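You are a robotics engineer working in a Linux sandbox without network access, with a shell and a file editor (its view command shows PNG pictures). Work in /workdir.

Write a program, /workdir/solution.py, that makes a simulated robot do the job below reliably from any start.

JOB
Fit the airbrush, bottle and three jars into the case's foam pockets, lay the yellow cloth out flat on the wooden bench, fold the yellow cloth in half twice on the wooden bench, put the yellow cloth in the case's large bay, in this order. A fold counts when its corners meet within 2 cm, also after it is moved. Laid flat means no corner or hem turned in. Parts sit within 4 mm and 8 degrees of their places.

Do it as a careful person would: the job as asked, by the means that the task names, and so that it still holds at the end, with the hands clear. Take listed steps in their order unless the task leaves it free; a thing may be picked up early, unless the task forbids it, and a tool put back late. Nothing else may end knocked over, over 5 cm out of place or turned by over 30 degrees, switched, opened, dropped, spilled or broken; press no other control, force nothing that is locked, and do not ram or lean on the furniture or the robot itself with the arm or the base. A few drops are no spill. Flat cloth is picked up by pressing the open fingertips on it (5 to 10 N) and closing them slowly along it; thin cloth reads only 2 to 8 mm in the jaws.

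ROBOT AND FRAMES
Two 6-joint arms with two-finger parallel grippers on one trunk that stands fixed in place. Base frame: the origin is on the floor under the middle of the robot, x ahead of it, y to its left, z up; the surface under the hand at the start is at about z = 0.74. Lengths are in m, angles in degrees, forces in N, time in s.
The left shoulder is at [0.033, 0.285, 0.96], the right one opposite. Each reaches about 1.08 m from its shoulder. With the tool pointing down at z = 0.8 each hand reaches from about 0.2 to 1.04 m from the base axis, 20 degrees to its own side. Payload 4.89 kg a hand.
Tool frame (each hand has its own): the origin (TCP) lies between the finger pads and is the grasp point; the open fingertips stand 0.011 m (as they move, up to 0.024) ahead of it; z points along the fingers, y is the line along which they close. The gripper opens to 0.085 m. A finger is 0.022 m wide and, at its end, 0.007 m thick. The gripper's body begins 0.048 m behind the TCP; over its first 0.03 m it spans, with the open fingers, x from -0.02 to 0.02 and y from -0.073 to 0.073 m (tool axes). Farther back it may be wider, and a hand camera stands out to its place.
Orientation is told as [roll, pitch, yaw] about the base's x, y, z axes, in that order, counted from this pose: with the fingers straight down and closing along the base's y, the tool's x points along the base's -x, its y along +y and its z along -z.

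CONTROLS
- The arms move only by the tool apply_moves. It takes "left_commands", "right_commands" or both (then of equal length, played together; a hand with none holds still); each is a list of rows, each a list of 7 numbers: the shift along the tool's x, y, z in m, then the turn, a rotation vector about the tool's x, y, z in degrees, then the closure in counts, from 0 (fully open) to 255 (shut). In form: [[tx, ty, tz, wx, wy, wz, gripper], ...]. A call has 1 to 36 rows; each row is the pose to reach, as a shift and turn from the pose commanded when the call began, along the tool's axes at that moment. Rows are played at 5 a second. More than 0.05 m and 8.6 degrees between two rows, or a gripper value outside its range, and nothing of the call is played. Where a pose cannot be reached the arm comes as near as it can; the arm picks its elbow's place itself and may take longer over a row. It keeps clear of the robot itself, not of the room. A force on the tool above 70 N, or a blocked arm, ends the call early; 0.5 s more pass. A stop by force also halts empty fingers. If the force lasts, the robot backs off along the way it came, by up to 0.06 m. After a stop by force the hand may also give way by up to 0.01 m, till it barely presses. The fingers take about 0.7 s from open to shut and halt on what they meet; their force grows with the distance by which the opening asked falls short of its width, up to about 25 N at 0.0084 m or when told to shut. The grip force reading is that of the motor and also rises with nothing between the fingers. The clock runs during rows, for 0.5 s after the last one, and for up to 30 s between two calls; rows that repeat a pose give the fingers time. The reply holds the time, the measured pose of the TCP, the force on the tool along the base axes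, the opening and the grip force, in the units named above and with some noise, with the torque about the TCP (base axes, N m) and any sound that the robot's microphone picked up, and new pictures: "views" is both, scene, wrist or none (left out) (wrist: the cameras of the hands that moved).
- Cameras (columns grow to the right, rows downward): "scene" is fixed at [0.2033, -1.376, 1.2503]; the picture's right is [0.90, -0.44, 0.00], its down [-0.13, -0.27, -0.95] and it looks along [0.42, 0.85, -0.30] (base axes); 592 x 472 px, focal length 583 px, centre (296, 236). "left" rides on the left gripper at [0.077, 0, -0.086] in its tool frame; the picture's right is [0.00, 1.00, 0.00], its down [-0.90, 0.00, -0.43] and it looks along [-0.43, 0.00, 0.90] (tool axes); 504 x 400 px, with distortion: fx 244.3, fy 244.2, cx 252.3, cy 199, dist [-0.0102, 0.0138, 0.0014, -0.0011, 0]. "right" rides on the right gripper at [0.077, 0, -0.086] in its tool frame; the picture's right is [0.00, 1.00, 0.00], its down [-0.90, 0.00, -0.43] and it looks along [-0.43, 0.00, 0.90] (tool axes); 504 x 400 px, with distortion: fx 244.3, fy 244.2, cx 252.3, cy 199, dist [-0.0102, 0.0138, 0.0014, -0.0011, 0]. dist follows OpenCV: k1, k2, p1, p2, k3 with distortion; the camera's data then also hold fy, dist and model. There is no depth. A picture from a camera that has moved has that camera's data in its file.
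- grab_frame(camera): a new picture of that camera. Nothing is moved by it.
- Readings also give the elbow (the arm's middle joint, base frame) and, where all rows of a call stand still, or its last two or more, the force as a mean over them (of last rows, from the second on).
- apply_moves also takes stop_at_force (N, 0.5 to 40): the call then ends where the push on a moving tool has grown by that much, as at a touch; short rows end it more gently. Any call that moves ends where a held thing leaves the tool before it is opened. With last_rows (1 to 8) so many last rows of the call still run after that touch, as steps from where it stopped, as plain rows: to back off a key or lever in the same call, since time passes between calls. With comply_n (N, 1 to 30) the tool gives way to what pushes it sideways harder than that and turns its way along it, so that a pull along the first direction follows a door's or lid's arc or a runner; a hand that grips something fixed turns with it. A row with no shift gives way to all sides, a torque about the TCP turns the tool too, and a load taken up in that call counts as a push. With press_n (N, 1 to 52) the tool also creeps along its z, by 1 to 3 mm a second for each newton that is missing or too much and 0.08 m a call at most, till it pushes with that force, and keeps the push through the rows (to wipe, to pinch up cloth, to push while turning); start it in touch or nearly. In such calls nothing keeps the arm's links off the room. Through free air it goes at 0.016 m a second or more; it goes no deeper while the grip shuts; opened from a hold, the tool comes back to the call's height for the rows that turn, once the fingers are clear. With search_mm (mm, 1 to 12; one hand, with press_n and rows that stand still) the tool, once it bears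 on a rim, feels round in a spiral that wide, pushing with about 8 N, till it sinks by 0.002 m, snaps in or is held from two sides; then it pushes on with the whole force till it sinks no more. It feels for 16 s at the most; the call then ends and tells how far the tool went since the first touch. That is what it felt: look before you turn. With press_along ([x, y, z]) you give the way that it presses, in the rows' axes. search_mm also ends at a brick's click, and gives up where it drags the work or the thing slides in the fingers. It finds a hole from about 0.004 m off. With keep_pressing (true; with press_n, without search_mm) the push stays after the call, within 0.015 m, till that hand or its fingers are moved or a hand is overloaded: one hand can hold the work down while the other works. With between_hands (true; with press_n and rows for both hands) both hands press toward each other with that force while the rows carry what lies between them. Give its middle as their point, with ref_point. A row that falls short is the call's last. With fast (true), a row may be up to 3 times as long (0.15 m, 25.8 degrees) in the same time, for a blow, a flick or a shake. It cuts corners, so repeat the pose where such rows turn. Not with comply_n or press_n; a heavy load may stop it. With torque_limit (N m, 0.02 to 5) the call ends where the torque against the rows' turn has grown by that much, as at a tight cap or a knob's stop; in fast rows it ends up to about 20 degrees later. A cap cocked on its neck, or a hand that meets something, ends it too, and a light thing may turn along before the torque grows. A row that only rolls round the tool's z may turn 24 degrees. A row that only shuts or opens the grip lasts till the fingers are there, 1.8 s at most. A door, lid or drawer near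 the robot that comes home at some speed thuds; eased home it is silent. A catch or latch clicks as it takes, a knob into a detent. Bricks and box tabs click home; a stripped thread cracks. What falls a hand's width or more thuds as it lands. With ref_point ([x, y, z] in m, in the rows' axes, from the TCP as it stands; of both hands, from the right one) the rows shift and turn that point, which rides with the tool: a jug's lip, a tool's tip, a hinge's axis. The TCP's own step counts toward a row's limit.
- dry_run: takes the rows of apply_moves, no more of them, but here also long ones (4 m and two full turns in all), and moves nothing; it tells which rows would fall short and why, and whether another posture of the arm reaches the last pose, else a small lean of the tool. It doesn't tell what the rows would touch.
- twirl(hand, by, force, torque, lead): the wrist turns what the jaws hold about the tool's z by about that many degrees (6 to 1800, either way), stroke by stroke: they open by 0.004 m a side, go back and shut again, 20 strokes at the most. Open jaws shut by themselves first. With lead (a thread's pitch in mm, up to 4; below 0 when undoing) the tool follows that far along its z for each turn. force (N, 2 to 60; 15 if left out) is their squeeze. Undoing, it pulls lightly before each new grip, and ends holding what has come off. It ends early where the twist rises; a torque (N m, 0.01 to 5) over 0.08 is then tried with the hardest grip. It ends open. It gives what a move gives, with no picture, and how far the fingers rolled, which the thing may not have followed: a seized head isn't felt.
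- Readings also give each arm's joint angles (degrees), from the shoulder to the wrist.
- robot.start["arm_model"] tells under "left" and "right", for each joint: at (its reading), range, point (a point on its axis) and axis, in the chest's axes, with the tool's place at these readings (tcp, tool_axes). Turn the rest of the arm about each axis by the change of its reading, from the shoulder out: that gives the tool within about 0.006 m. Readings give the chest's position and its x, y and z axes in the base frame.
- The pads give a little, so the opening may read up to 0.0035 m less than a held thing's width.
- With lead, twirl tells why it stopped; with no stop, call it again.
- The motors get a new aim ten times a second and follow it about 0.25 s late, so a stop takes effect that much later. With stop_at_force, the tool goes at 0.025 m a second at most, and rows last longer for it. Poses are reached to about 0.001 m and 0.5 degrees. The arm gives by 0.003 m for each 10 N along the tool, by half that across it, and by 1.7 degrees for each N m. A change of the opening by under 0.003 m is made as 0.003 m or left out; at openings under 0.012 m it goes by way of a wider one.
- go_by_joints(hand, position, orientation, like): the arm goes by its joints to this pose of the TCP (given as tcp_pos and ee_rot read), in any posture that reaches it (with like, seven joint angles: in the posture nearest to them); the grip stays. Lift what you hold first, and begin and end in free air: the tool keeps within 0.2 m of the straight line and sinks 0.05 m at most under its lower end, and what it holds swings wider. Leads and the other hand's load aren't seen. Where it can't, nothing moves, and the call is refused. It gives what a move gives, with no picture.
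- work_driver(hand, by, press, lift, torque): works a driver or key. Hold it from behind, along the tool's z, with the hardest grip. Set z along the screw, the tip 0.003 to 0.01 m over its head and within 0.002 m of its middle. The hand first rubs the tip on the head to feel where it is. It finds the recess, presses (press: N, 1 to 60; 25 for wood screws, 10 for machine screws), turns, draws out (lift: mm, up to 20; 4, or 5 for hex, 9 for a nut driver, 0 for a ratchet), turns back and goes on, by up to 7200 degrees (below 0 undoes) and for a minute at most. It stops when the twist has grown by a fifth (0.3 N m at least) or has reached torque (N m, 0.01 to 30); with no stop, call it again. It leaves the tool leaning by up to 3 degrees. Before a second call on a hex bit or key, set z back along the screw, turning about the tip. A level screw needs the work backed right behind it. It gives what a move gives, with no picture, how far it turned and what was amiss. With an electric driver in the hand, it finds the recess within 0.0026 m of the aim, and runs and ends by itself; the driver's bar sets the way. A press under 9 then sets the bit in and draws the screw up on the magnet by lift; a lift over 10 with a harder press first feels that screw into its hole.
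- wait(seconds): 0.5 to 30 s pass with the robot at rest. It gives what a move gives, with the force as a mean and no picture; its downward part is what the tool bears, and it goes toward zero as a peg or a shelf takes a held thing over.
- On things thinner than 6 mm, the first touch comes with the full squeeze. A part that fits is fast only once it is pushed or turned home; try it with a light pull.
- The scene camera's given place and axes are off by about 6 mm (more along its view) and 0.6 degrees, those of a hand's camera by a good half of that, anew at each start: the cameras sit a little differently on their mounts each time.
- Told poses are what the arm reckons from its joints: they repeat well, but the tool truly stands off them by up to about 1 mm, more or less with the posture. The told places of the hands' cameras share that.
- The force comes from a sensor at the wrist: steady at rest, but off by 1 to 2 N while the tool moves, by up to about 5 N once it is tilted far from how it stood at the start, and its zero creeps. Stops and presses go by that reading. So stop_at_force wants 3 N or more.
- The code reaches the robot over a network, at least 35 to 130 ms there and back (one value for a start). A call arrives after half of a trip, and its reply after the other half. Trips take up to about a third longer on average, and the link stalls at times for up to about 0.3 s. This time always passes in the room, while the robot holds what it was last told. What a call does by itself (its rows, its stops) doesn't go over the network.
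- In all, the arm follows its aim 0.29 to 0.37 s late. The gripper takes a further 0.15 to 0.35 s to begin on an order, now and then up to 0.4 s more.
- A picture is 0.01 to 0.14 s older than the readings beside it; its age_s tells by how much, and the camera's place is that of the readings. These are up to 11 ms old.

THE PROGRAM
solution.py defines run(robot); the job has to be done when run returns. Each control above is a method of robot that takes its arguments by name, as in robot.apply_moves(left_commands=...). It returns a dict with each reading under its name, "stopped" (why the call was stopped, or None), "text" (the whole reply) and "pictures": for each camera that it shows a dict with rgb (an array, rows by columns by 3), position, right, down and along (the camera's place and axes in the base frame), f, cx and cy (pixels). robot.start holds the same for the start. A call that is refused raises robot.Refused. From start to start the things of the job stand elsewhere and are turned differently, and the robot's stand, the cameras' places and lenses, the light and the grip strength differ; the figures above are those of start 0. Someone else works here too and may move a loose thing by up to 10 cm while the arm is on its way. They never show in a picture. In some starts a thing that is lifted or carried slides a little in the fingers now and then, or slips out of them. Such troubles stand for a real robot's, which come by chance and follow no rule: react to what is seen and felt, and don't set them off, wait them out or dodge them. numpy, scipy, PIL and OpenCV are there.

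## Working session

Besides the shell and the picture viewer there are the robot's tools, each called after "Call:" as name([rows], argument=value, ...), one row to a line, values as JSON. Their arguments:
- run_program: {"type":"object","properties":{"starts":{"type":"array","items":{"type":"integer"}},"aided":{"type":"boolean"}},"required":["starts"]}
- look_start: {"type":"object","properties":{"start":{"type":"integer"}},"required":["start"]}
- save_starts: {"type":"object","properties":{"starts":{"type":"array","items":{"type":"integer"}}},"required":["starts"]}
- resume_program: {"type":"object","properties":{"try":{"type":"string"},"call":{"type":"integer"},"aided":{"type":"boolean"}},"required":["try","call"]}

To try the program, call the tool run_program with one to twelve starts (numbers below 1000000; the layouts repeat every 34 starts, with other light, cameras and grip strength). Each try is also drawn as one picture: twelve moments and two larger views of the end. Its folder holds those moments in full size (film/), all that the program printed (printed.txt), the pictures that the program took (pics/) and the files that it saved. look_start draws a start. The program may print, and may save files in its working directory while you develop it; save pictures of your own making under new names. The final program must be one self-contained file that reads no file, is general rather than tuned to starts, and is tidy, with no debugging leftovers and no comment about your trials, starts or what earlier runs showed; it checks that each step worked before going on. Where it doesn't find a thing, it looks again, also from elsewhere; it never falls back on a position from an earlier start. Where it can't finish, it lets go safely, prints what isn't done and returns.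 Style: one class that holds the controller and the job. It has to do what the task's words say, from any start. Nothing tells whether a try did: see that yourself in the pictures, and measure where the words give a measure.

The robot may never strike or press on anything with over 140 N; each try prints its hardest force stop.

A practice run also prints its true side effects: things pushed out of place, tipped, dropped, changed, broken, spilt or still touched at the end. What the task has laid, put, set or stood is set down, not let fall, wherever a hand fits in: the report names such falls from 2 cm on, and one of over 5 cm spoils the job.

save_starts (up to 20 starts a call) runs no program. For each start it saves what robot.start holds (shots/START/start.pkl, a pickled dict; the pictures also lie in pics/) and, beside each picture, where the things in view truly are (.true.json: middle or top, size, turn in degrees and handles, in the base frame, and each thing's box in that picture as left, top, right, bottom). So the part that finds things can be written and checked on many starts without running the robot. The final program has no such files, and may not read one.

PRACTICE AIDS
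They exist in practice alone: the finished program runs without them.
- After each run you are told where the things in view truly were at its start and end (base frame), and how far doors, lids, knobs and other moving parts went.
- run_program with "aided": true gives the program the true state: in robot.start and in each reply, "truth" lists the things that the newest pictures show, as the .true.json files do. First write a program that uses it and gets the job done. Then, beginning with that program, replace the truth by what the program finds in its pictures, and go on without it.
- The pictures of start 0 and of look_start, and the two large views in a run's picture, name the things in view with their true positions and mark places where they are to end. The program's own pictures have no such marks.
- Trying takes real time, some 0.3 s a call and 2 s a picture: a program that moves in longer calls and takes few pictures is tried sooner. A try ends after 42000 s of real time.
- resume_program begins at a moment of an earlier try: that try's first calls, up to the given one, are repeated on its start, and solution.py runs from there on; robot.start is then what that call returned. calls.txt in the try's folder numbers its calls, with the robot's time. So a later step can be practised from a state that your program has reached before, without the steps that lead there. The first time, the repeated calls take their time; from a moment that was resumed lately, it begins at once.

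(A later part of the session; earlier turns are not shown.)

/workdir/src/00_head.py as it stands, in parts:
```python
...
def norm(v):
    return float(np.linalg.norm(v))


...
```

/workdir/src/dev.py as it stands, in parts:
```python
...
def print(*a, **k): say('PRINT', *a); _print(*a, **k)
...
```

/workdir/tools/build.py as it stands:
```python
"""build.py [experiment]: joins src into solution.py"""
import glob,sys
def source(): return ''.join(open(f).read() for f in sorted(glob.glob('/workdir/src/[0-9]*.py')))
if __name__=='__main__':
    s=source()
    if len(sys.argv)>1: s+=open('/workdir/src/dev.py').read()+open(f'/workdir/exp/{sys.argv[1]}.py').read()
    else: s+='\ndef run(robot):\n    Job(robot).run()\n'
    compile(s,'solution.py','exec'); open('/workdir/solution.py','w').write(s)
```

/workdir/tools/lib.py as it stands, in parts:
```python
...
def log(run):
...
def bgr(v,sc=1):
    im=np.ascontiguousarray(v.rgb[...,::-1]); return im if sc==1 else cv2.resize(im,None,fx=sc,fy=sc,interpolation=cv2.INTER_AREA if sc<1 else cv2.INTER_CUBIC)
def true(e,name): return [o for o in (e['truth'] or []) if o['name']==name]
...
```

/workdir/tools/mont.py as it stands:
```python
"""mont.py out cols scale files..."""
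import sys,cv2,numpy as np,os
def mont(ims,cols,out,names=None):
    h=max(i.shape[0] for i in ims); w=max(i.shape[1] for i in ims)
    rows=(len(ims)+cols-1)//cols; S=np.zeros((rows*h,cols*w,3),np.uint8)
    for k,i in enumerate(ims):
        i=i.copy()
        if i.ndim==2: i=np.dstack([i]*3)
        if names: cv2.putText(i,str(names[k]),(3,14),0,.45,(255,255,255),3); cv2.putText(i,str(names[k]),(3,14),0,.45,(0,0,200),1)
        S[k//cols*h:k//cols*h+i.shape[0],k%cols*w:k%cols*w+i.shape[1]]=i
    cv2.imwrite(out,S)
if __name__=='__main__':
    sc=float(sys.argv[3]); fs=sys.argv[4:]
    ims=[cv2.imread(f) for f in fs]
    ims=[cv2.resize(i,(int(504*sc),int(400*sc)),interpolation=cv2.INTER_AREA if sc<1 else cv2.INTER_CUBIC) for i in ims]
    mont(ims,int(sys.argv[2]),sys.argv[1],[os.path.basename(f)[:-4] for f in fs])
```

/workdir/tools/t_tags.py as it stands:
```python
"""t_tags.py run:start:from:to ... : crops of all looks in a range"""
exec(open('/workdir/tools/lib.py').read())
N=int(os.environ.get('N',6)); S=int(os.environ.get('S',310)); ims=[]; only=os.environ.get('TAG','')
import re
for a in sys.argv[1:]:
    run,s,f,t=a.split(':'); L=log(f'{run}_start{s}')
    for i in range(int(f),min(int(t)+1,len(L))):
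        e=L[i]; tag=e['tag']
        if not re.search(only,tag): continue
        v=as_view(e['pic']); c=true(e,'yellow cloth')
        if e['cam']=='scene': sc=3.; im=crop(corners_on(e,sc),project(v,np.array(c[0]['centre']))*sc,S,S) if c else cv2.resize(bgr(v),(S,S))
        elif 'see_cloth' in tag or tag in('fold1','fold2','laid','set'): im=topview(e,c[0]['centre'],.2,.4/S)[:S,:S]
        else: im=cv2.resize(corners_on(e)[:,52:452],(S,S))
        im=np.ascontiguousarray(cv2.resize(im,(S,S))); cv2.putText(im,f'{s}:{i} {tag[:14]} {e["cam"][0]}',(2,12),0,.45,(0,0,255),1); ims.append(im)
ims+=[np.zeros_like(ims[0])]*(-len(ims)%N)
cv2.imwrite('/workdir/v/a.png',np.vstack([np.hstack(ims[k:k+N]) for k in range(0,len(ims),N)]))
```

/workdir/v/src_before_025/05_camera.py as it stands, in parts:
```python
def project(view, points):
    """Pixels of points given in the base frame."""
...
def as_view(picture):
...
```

View /workdir/v/a.png

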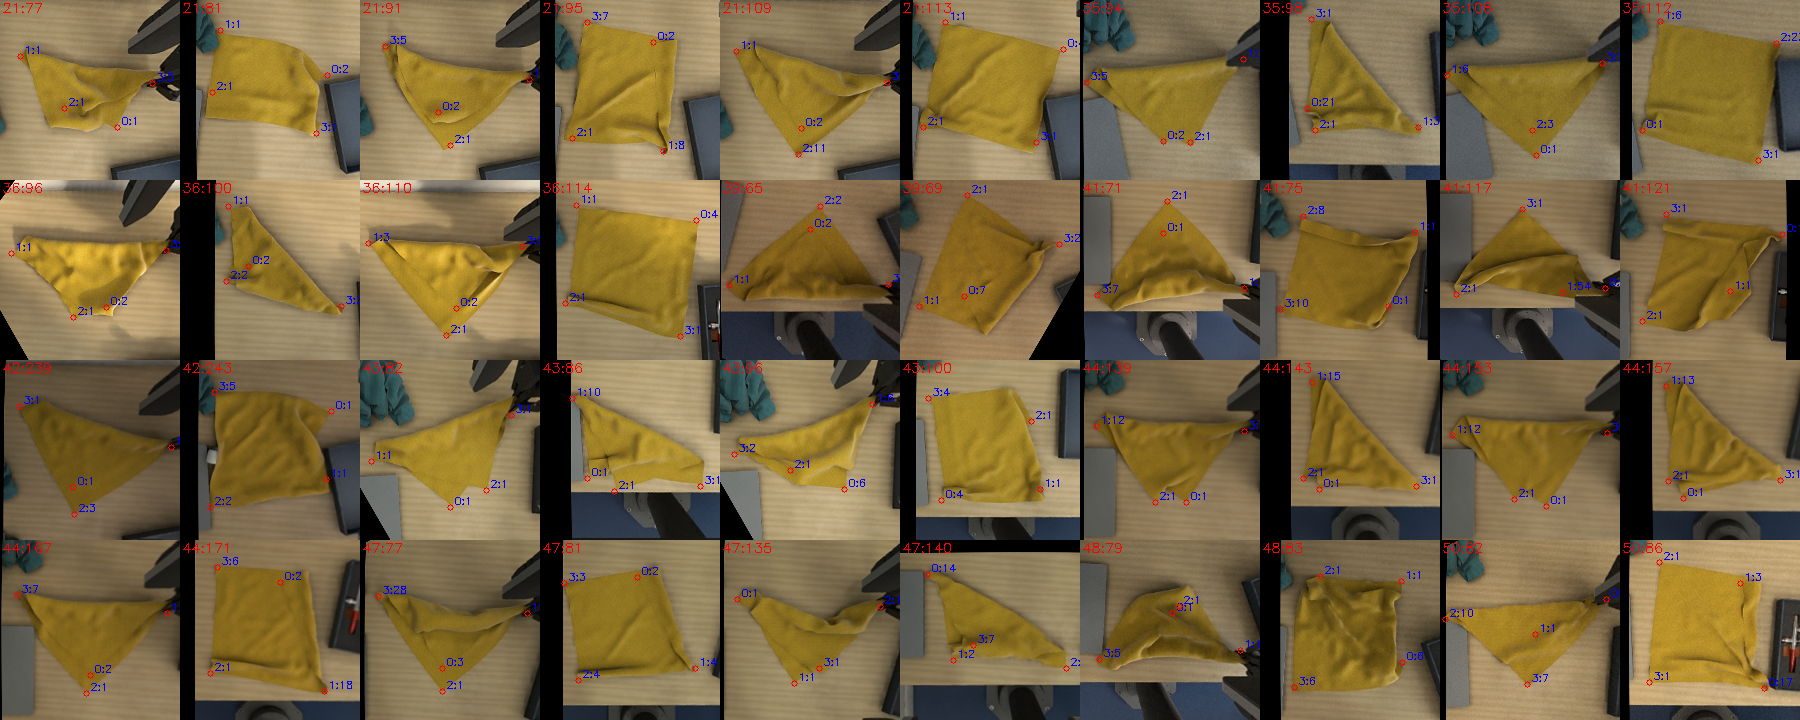

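```bash
cd /workdir && grep -hE "^PINCH scoop" runs/025_start36/dev.txt | cut -c1-120; awk '/^NEAT 1 .*seen True/{f++} f==1' runs/025_start36/dev.txt | grep -E "^   \[" | sed -e 's/  */ /g; s/T=\[[^]]*\]//g' | cut -c1-215 | sed -n 3,16p; cat > /tmp/p.py <<'EOF'
exec(open('/workdir/tools/lib.py').read())
for s,a,b in((35,118,123),(39,92,97),(41,88,93),(47,101,110),(48,106,115),(36,119,127)):
    L=log(f'025_start{s}'); print(s,end=' ')
    for i in range(a,b+1):
        c=true(L[i],'yellow cloth')
        if c and L[i]['tag'][:3] in('see','rel'): print(L[i]['tag'][:3],np.round(1000*np.array(c[0]['own_corners'])[:,0]).astype(int).tolist(),end=' ')
    print()
EOF
python3 /tmp/p.py; rm -f v/a.png; N=8 S=225 TAG='scooped' python3 tools/t_tags.py 025:36:119:135 025:47:101:109 025:48:106:114 025:35:118:122 025:39:92:96 025:41:88:92
```

```text
PINCH scoop False [('l', [442.0, 95.0]), ('r', [444.0, -22.0])] out -179 w=3.5 w=4.3
PINCH scoop False [('l', [396.0, 93.0]), ('r', [407.0, -23.0])] out -174 w=3.1 w=3.5
PINCH scoop False [('l', [359.0, 88.0]), ('r', [371.0, -29.0])] out -174 w=3.1 w=3.9
PINCH scoop False [('l', [318.0, 83.0]), ('r', [335.0, -33.0])] out -172 w=2.7 w=3.5
 [596 1106/4796] l [0.4186, 0.0942, 0.7693] [2.3, 0.1, -89.4] w=0.0441 F=[0.7, -0.8, 0.9] | r [0.4204, -0.0225, 0.7695] [-2.3, -0.1, 91.2] w=0.0445 F=[0.1, 1.0, 0.3] move touch_down lee 0.021 
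 [597 1107/4809] l [0.4198, 0.0948, 0.7625] [2.2, 0.1, -89.4] w=0.0449 F=[-0.9, 1.0, 11.6]  | r [0.4208, -0.0226, 0.7628] [-2.1, 0.0, 91.0] w=0.0449 F=[-1.3, -0.6, 8.7]  press touch_down lee 0.021 
 [598 1111/4845] l [0.4388, 0.0939, 0.7651] [8.0, -0.4, -89.0] w=0.0035 F=[-2.4, -1.5, 7.7]  | r [0.4401, -0.0214, 0.7652] [-8.1, -0.2, 90.9] w=0.0043 F=[-2.3, 1.2, 6.9]  scoop scoop lee 0.021 
 [599 1112/4860] l [0.439, 0.0945, 0.7813] [7.9, -0.3, -88.9] w=0.0035 F=[1.0, -1.7, -0.5] | r [0.4401, -0.0219, 0.7818] [-8.0, 0.0, 90.8] w=0.0043 F=[-0.1, 2.2, -0.6] move shift lee 0.022 
 [604 1116/4896] l [0.4321, 0.095, 0.7727] [24.8, 0.1, -89.1] w=0.0035 F=[0.5, -3.1, -0.5] | r [0.4338, -0.0223, 0.7724] [-25.0, 0.0, 90.9] w=0.0039 F=[0.5, 2.6, 0.7] move through lee 0.021 
 [605 1118/4907] l [0.407, 0.0948, 0.7727] [25.0, 0.0, -89.1] w=0.0499 F=[0.5, -1.1, -0.5] | r [0.409, -0.0232, 0.7723] [-25.0, 0.0, 90.9] w=0.0495 F=[0.9, 0.8, 0.4] release release lee 0.004 
 [606 1120/4912] l [0.4063, 0.0946, 0.8906] [0.2, 0.1, -89.1] w=0.0499 F=[0.3, -1.6, -0.2] | r [0.409, -0.023, 0.8907] [0.0, 0.2, 91.0] w=0.0495 F=[0.3, 0.5, -0.4] move release lee 0.017 
 [609 1123/4920] l [0.4564, 0.0949, 0.8898] [-0.2, 0.1, -89.1] w=0.0 F=[0.4, -0.9, 0.4] | r [0.458, -0.022, 0.8899] [0.0, -0.1, 90.5] w=0.0 F=[0.0, 1.2, -0.1] move hurry lee 0.021 
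 [610 1125/4927] l [0.4561, 0.0948, 0.7925] [0.2, -0.1, -89.1] w=0.0 F=[0.7, -0.9, 0.4] | r [0.4584, -0.0216, 0.7932] [0.0, -0.1, 91.1] w=0.0 F=[0.5, 0.4, 0.3] move come lee 0.021 
 [611 1127/4937] l [0.4564, 0.0958, 0.7742] [0.2, -0.1, -89.1] w=0.0 F=[0.5, -0.8, 0.8] | r [0.4575, -0.0221, 0.7734] [0.0, -0.1, 91.1] w=0.0 F=[0.5, 0.9, 0.2] move touch_down lee 0.021 
 [612 1129/4957] l [0.4564, 0.0957, 0.7657] [0.2, -0.1, -89.1] w=0.0 F=[-0.2, -0.5, 4.0]  | r [0.458, -0.0216, 0.7657] [-0.1, -0.2, 91.1] w=0.0 F=[-0.5, -0.6, 8.0]  press touch_down lee 0.023 
 [613 1137/5025] l [0.4257, 0.095, 0.76] [0.3, -0.1, -89.1] w=0.0624 F=[2.7, -1.0, 6.6]  | r [0.4279, -0.0216, 0.7606] [-0.3, 0.0, 90.9] w=0.062 F=[2.2, -0.3, 7.9]  rub iron lee 0.023 
 [614 1139/5035] l [0.4255, 0.0949, 0.8875] [0.1, -0.1, -89.0] w=0.0616 F=[1.1, -0.7, -0.1] | r [0.4268, -0.0219, 0.8866] [0.0, 0.2, 90.9] w=0.0605 F=[0.5, 0.7, -0.6] move rise lee 0.021 
 [615 1142/5040] l [0.5752, 0.0639, 1.1499] [-0.1, 0.0, -90.0] w=0.085 F=[0.4, -0.8, 0.0] | r [0.4013, -0.5609, 1.0179] [0.2, -0.3, 20.0] w=0.0605 F=[0.2, 1.1, -0.5] move hurry lee 0.052 
35 see [413, 745, 744, 409] rel [394, 395, 402, 392] see [386, 385, 400, 383] 
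39 see [479, 481, 813, 814] rel [457, 458, 471, 460] see [446, 448, 458, 448] 
41 see [807, 807, 475, 476] rel [473, 451, 447, 448] see [446, 438, 435, 436] 
47 see [431, 766, 768, 434] rel [432, 762, 764, 441] see [390, 723, 727, 395] rel [380, 393, 399, 384] see [373, 375, 379, 376] 
48 see [744, 408, 406, 738] rel [727, 392, 389, 720] see [687, 352, 348, 679] rel [366, 357, 353, 354] see [327, 327, 324, 324] 
36 see [741, 741, 404, 407] rel [736, 736, 402, 424] see [692, 688, 354, 376] rel [686, 682, 355, 362] see [655, 650, 319, 323] 
```

View /workdir/v/a.png

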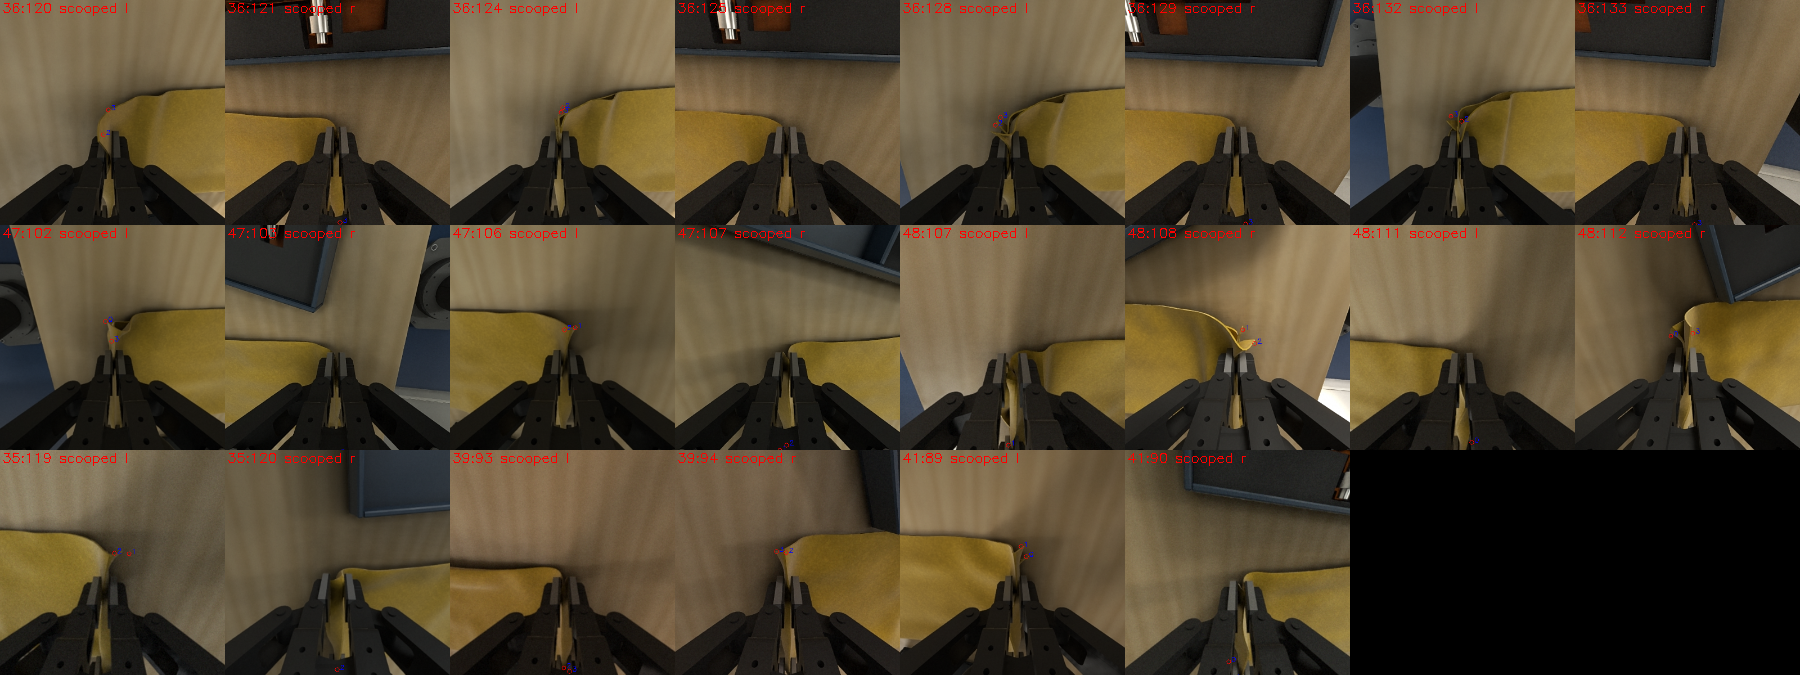

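```bash
cd /workdir && python3 - <<'EOF'
import re,glob,ast
for f in sorted(glob.glob('runs/0*/dev.txt')):
    for l in open(f):
        m=re.match(r'REL scooped (\w+) w ([\d.]+) (\[.*\]) spread (\d+)',l)
        if m:
            C=ast.literal_eval(m[3]); near=[[round(x) for x in c] for c in C if abs(c[1])<80 and abs(c[0])<75]
            if near: print(f[5:-8],m[1][0],m[2],near)
EOF
ls runs | tail -25 | tr '\n' ' '; cat exp/r2.py | head -60
```

```text
025_start35 l 6.4 [[35, 13, 16], [32, 2, 27]]
025_start35 l 6.7 [[35, -23, 17], [29, -7, -26], [46, 18, -22], [43, -20, 40]]
025_start36 l 3.5 [[28, -6, -17], [28, -4, 20]]
025_start36 l 3.1 [[33, 0, 13], [29, -2, 12]]
025_start36 l 3.1 [[26, -13, -3], [22, -11, 16]]
025_start36 l 2.7 [[26, -1, 4], [24, -10, 16]]
025_start39 r 5.3 [[31, -2, 26], [33, -9, 23]]
025_start39 r 9.2 [[49, 13, 18], [43, 19, 17], [46, 9, 8], [51, 15, 15]]
025_start41 l 6.0 [[25, 13, 34], [40, 6, 19]]
025_start41 r 41.2 [[-47, 18, -17], [-48, 31, 1], [-45, 33, 14], [-38, 34, 18]]
025_start47 l 3.2 [[41, -5, 18], [26, 0, 13]]
025_start47 l 6.4 [[34, 11, 21], [31, 1, 25]]
025_start47 r 6.4 [[-47, 9, 32], [-44, 7, 4], [-40, 6, 2], [-47, 39, 36]]
025_start48 r 3.0 [[31, 6, 24], [26, 14, 8]]
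025_start48 r 4.2 [[24, -14, 25], [43, 4, -10]]
025_start48 r 3.0 [[36, -27, -26], [54, 54, 40], [28, 28, 38], [34, 31, 0]]
014_start42 014_start46 014_start47 015_start20 016_start20 017_start46 018_start46 019_start46 020_start46 021_start46 022_start46 023_start46 024_start46 025_start21 025_start35 025_start36 025_start39 025_start41 025_start42 025_start43 025_start44 025_start47 025_start48 025_start50 025_start56 exec(open('/workdir/exp/r0.py').read())
def scoop(j, stands, out, opening, thick, force=8, most=20, rows=10):
    widths = np.interp(np.arange(rows + 2), [0, rows], [opening, 0])
    ways = {h: [on_edge(at_height(p, j.ground(p) + thick), R, out, min(np.degrees(np.arcsin(thick / (w + .007))), most), w) for w in widths] for h, (p, R) in stands.items()}
    j.touch_down({h: w[0] for h, w in ways.items()}, opening, force)
    j.play({h: [(p + j.pose(h)[0] - way[0][0], R) for p, R in way[:1] + way[:-1]] for h, way in ways.items()}, {h: [j.counts(w) for w in widths] for h in ways}, press_n=force)
    j.shift(list(ways), .02 * UP, speed=.06); j.look(list(ways)[-1], 'scooped'); print('w', mm([j.opening(h) for h in ways])); rel(j, 'scooped', list(ways)[-1])
def stands(j, places, out, opening):
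    return [{h: (places[h], R) for h, (p, R) in g.items()} for g in j.grip_choices({h: (p + opening / 2 * out, out) for h, p in places.items()}, opening)]
def iron(j, st, out, layers, wide=.062, force=6):
    j.touch_down({h: on_edge(at_height(p, j.ground(p) + .001 * layers), R, out, 0) for h, (p, R) in st.items()}, 0, force)
    j.rub(list(st), (0, wide), wide / 2 * out, force, 8); j.rise(list(st))
def classic(j, d=.036, gap=.008, end=-1, ins=(.010, .127), lean=25, thick=.0024, short=.003, ironed=True, then=None, most=20, force=8):
    S, a, b = strip(j); a = a * np.sign(a[0]) * -end; opening = d + gap
    E = S - (.167 - d) * a
    st = stands(j, {'left': E - ins[0] * b, 'right': E - ins[1] * b}, -a, opening)[0]
    scoop(j, st, -a, opening, thick, force, most=most)
    C = j.corners(); near = C[np.argsort(C @ a)[:2]]
    if near[:, 2].min() < .747: print('missed', mm(near[:, 2] - .74)); return
    r = .167 - d - short / 2
    way = lambda h, t: on_edge(at_height(st[h][0] + (r - r * np.cos(t)) * a, .74 + .011 + .6 * r * np.sin(t)), st[h][1], a, np.interp(t, [0, np.pi], [-most, lean]))
    j.move({h: [way(h, t) for t in np.radians([30, 60, 90, 120, 150, 180])] for h in HANDS}, speed=.13)
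    j.release(HANDS, a, .05); j.cloth_at = S + .08 * (a - b)
    if ironed:
        j.look('right', 'released'); C = j.corners(); print('released', mm(C - [*C.mean(0)[:2], .74]).round().astype(int).tolist())
        iron(j, {h: (S + (.167 - .052) * a - i * b, st[h][1]) for h, i in zip(HANDS, (.02, .148))}, a, 4)
    sh = result(j, 'fold2')
    if then: stow(j, sh, a, b, **then)
def stow(j, sh, a, b, side='hem', d=.042, gap=.01, inset=.055, thick=.004, lean=20, wide=.044, ironed=True, most=20, force=8):
    box = bounds(sh); snap = lambda v: box.axes[:, np.argmax(np.abs(v @ box.axes))] * np.sign(v @ box.axes[:, np.argmax(np.abs(v @ box.axes))])
    way, other = map(snap, {'hem': (a, -b), 'open': (-b, a), 'apex': (-a, b), 'spine': (-a, -b)}[side]); size = lambda v: box.size @ np.abs(v @ box.axes)[:2]
    opening, depth, hand = d + gap, size(way) - d, 'right'
    offset = (size(way) / 2 - d) * way + (size(other) / 2 - inset) * other
    outs = [0, 180]
    if side == 'apex':
        corner = size(way) / 2 * way + size(other) / 2 * other; way = unit(way + other); offset = corner - d * way; depth = 2 * norm(corner) - d; outs = [45, 135, 225, 315]
    bay = j.case[0] + j.case[1] @ BAY_MIDDLE; facing = heading(way)
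    lays = [Record(st=st, grips={hand: on_edge(at_height(st[hand][0], .75), st[hand][1], way, 0)}, hold=j.in_frame(st, facing), out=out, swing=wrap(out - facing), depth=depth, slide=.035,
                   end=bay + turn(UP, out - facing) @ offset, height=.04, lean=0) for st in stands(j, {hand: box.middle + offset}, way, opening) for out in heading(j.case[1][:, 0]) + np.array(outs)]
    lay = next(filter(j.can_lay, sorted(lays, key=lambda lay: abs(lay.swing)))); out = toward(lay.out); print('swing', round(lay.swing))
    p, R = lay.st[hand]; scoop(j, lay.st, way, opening, thick, force, most=most)
    points = j.drag_way(lay)[hand]; height = .84 + depth + FINGER_REACH + .04
    j.move({hand: [(at_height(p - .3 * depth * way, .74 + .7 * depth + FINGER_REACH), R), (at_height(p - .7 * depth * way, .74 + depth + FINGER_REACH), R), (at_height(p - .7 * depth * way, height), R)]}, speed=.12); j.look('scene', 'lifted'); rel(j, 'lifted', hand)
    j.carry_to({hand: (at_height(points[0][0], height), points[0][1])}); R = points[-1][1]
    j.move({hand: points[:1]}, speed=.12); j.look('scene', 'hanging')
    j.move({hand: points[1:3] + [on_edge(at_height(lay.end - .02 * out, .744 + .024), R, out, lean), on_edge(at_height(lay.end, .744 + .014), R, out, lean)]}, speed=.11); j.look(hand, 'dragged')
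    j.release([hand], out, wide); j.cloth_at = at_height(bay, .74); sh = result(j, 'stowed'); print('in bay', j.in_bay(sh))
    if ironed:
        iron(j, {hand: (bay + turn(UP, lay.swing) @ ((size(way) / 2 - .056) * way + (size(other) / 2 - .02) * other), R)}, out, 4); result(j, 'ironed')
```

```bash
cd /workdir && cat > /tmp/z.py <<'EOF'
exec(open('/workdir/tools/lib.py').read())
S=300; ims=[]
for s,idx in((35,(121,122,123)),(39,(95,96,97)),(41,(91,92,93)),(47,(108,109,110)),(48,(113,114,115))):
    L=log(f'025_start{s}')
    for i in idx:
        e=L[i]; v=as_view(e['pic']); c=true(e,'yellow cloth')[0]; C=np.array(c['own_corners']); m=(C.mean(0)*2+c['centre'])/3
        d=norm(m-v.origin); half=.075/d*244; u=project(v,m); k=S/2/half
        im=cv2.warpAffine(bgr(v),np.array([[k,0,S/2-k*u[0]],[0,k,S/2-k*u[1]]]),(S,S),flags=cv2.INTER_CUBIC)
        for n,p in enumerate(C): q=(project(v,p)-u)*k+S/2; cv2.circle(im,tuple(np.int32(q).tolist()),2,(0,0,255),-1)
        cv2.putText(im,f'{s}:{i} {e["tag"][:9]} z'+str(np.round(1000*(C[:,2]-.74)).astype(int).tolist()),(2,12),0,.42,(0,0,255),1); ims.append(im)
ims.append(np.zeros_like(im)); ims+=[ims[-1]]*2
cv2.imwrite('/workdir/v/a.png',np.vstack([np.hstack(ims[k:k+6]) for k in range(0,18,6)]))
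EOF
rm -f v/a.png; python3 /tmp/z.py; for s in 35 36 39 41 47 48; do grep -m1 -A3 "^NEAT 0 .*seen True" runs/025_start$s/dev.txt >/dev/null; awk '/^NEAT 0 .*seen True/{print p; f=1} /^TRUE seen/{p=$0; if(f){print; exit}}' runs/025_start$s/dev.txt | cut -c10-110; done
```

```text
 open 0.99 sides [333. 331. 330. 330.] diag [461. 475.] z [1. 6. 1. 1.] spread 475
 open 0.5 sides [332.  11. 335.   6.] diag [331. 336.] z [2. 8. 3. 1.] spread 336
 open 1.0 sides [334. 338. 331. 330.] diag [471. 472.] z [3. 1. 1. 1.] spread 472
 open 0.51 sides [  5. 337.   6. 334.] diag [337. 334.] z [1. 2. 7. 4.] spread 337
 open 1.0 sides [329. 329. 331. 333.] diag [468. 467.] z [1. 1. 1. 1.] spread 468
 open 0.51 sides [  5. 332.   7. 335.] diag [334. 333.] z [3. 1. 1. 1.] spread 335
 open 0.98 sides [333. 328. 331. 330.] diag [466. 469.] z [7. 1. 1. 5.] spread 469
 open 0.5 sides [  7. 332.   6. 331.] diag [332. 332.] z [1. 3. 4. 1.] spread 332
 open 1.0 sides [335. 333. 329. 336.] diag [474. 468.] z [1. 1. 1. 1.] spread 474
 open 0.51 sides [335.   7. 334.   5.] diag [337. 332.] z [2. 3. 1. 1.] spread 337
 open 0.99 sides [330. 331. 328. 325.] diag [465. 465.] z [11.  1.  5.  1.] spread 465
 open 0.5 sides [336.   5. 332.  11.] diag [338. 330.] z [1. 5. 9. 2.] spread 338
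```

View /workdir/v/a.png

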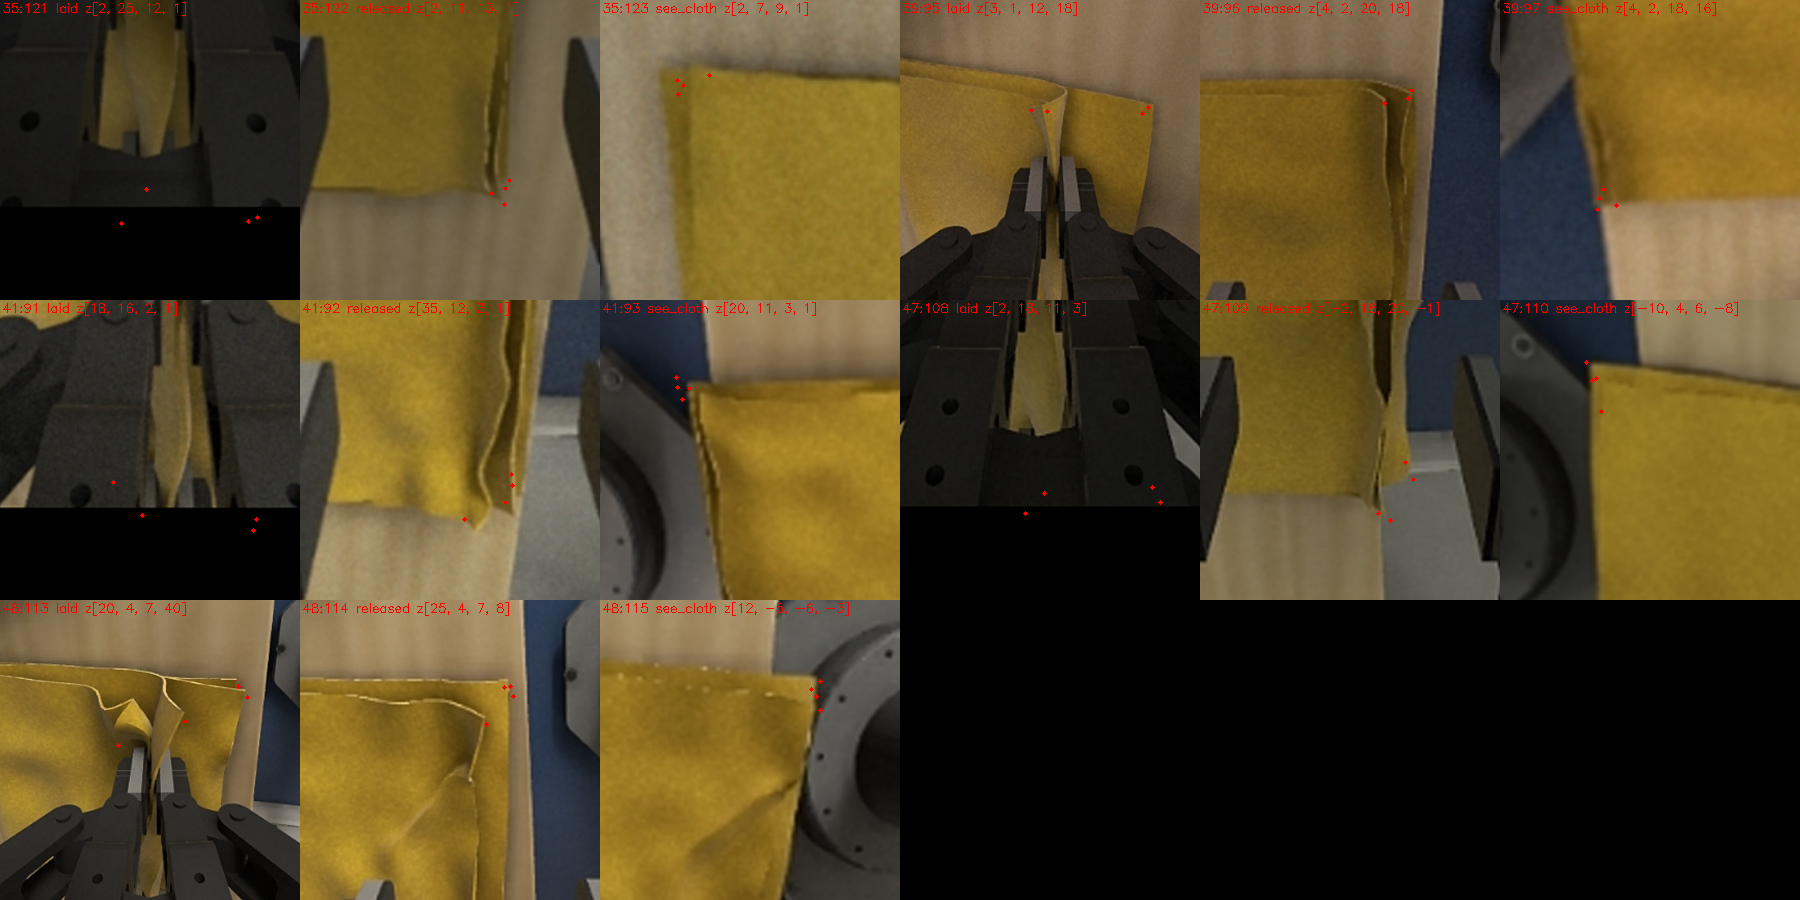

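```bash
cd /workdir; ls; wc -l src/*.py src/exp/*.py 2>/dev/null | tail -40; ls runs | tail -15
```

```text
exp
pics
runs
shots
solution.py
src
start0
tools
v
   155 src/00_head.py
    41 src/05_camera.py
   105 src/06_colour.py
    81 src/07_edges.py
   109 src/08_things.py
   224 src/09_parts.py
   158 src/09_shape.py
    27 src/10_class.py
    98 src/20_arm.py
   161 src/30_motion.py
   109 src/40_look.py
   323 src/50_pack.py
    61 src/60_space.py
   134 src/70_air.py
   190 src/75_lay.py
   287 src/80_cloth.py
   155 src/dev.py
  2418 total
022_start46
023_start46
024_start46
025_start21
025_start35
025_start36
025_start39
025_start41
025_start42
025_start43
025_start44
025_start47
025_start48
025_start50
025_start56
```

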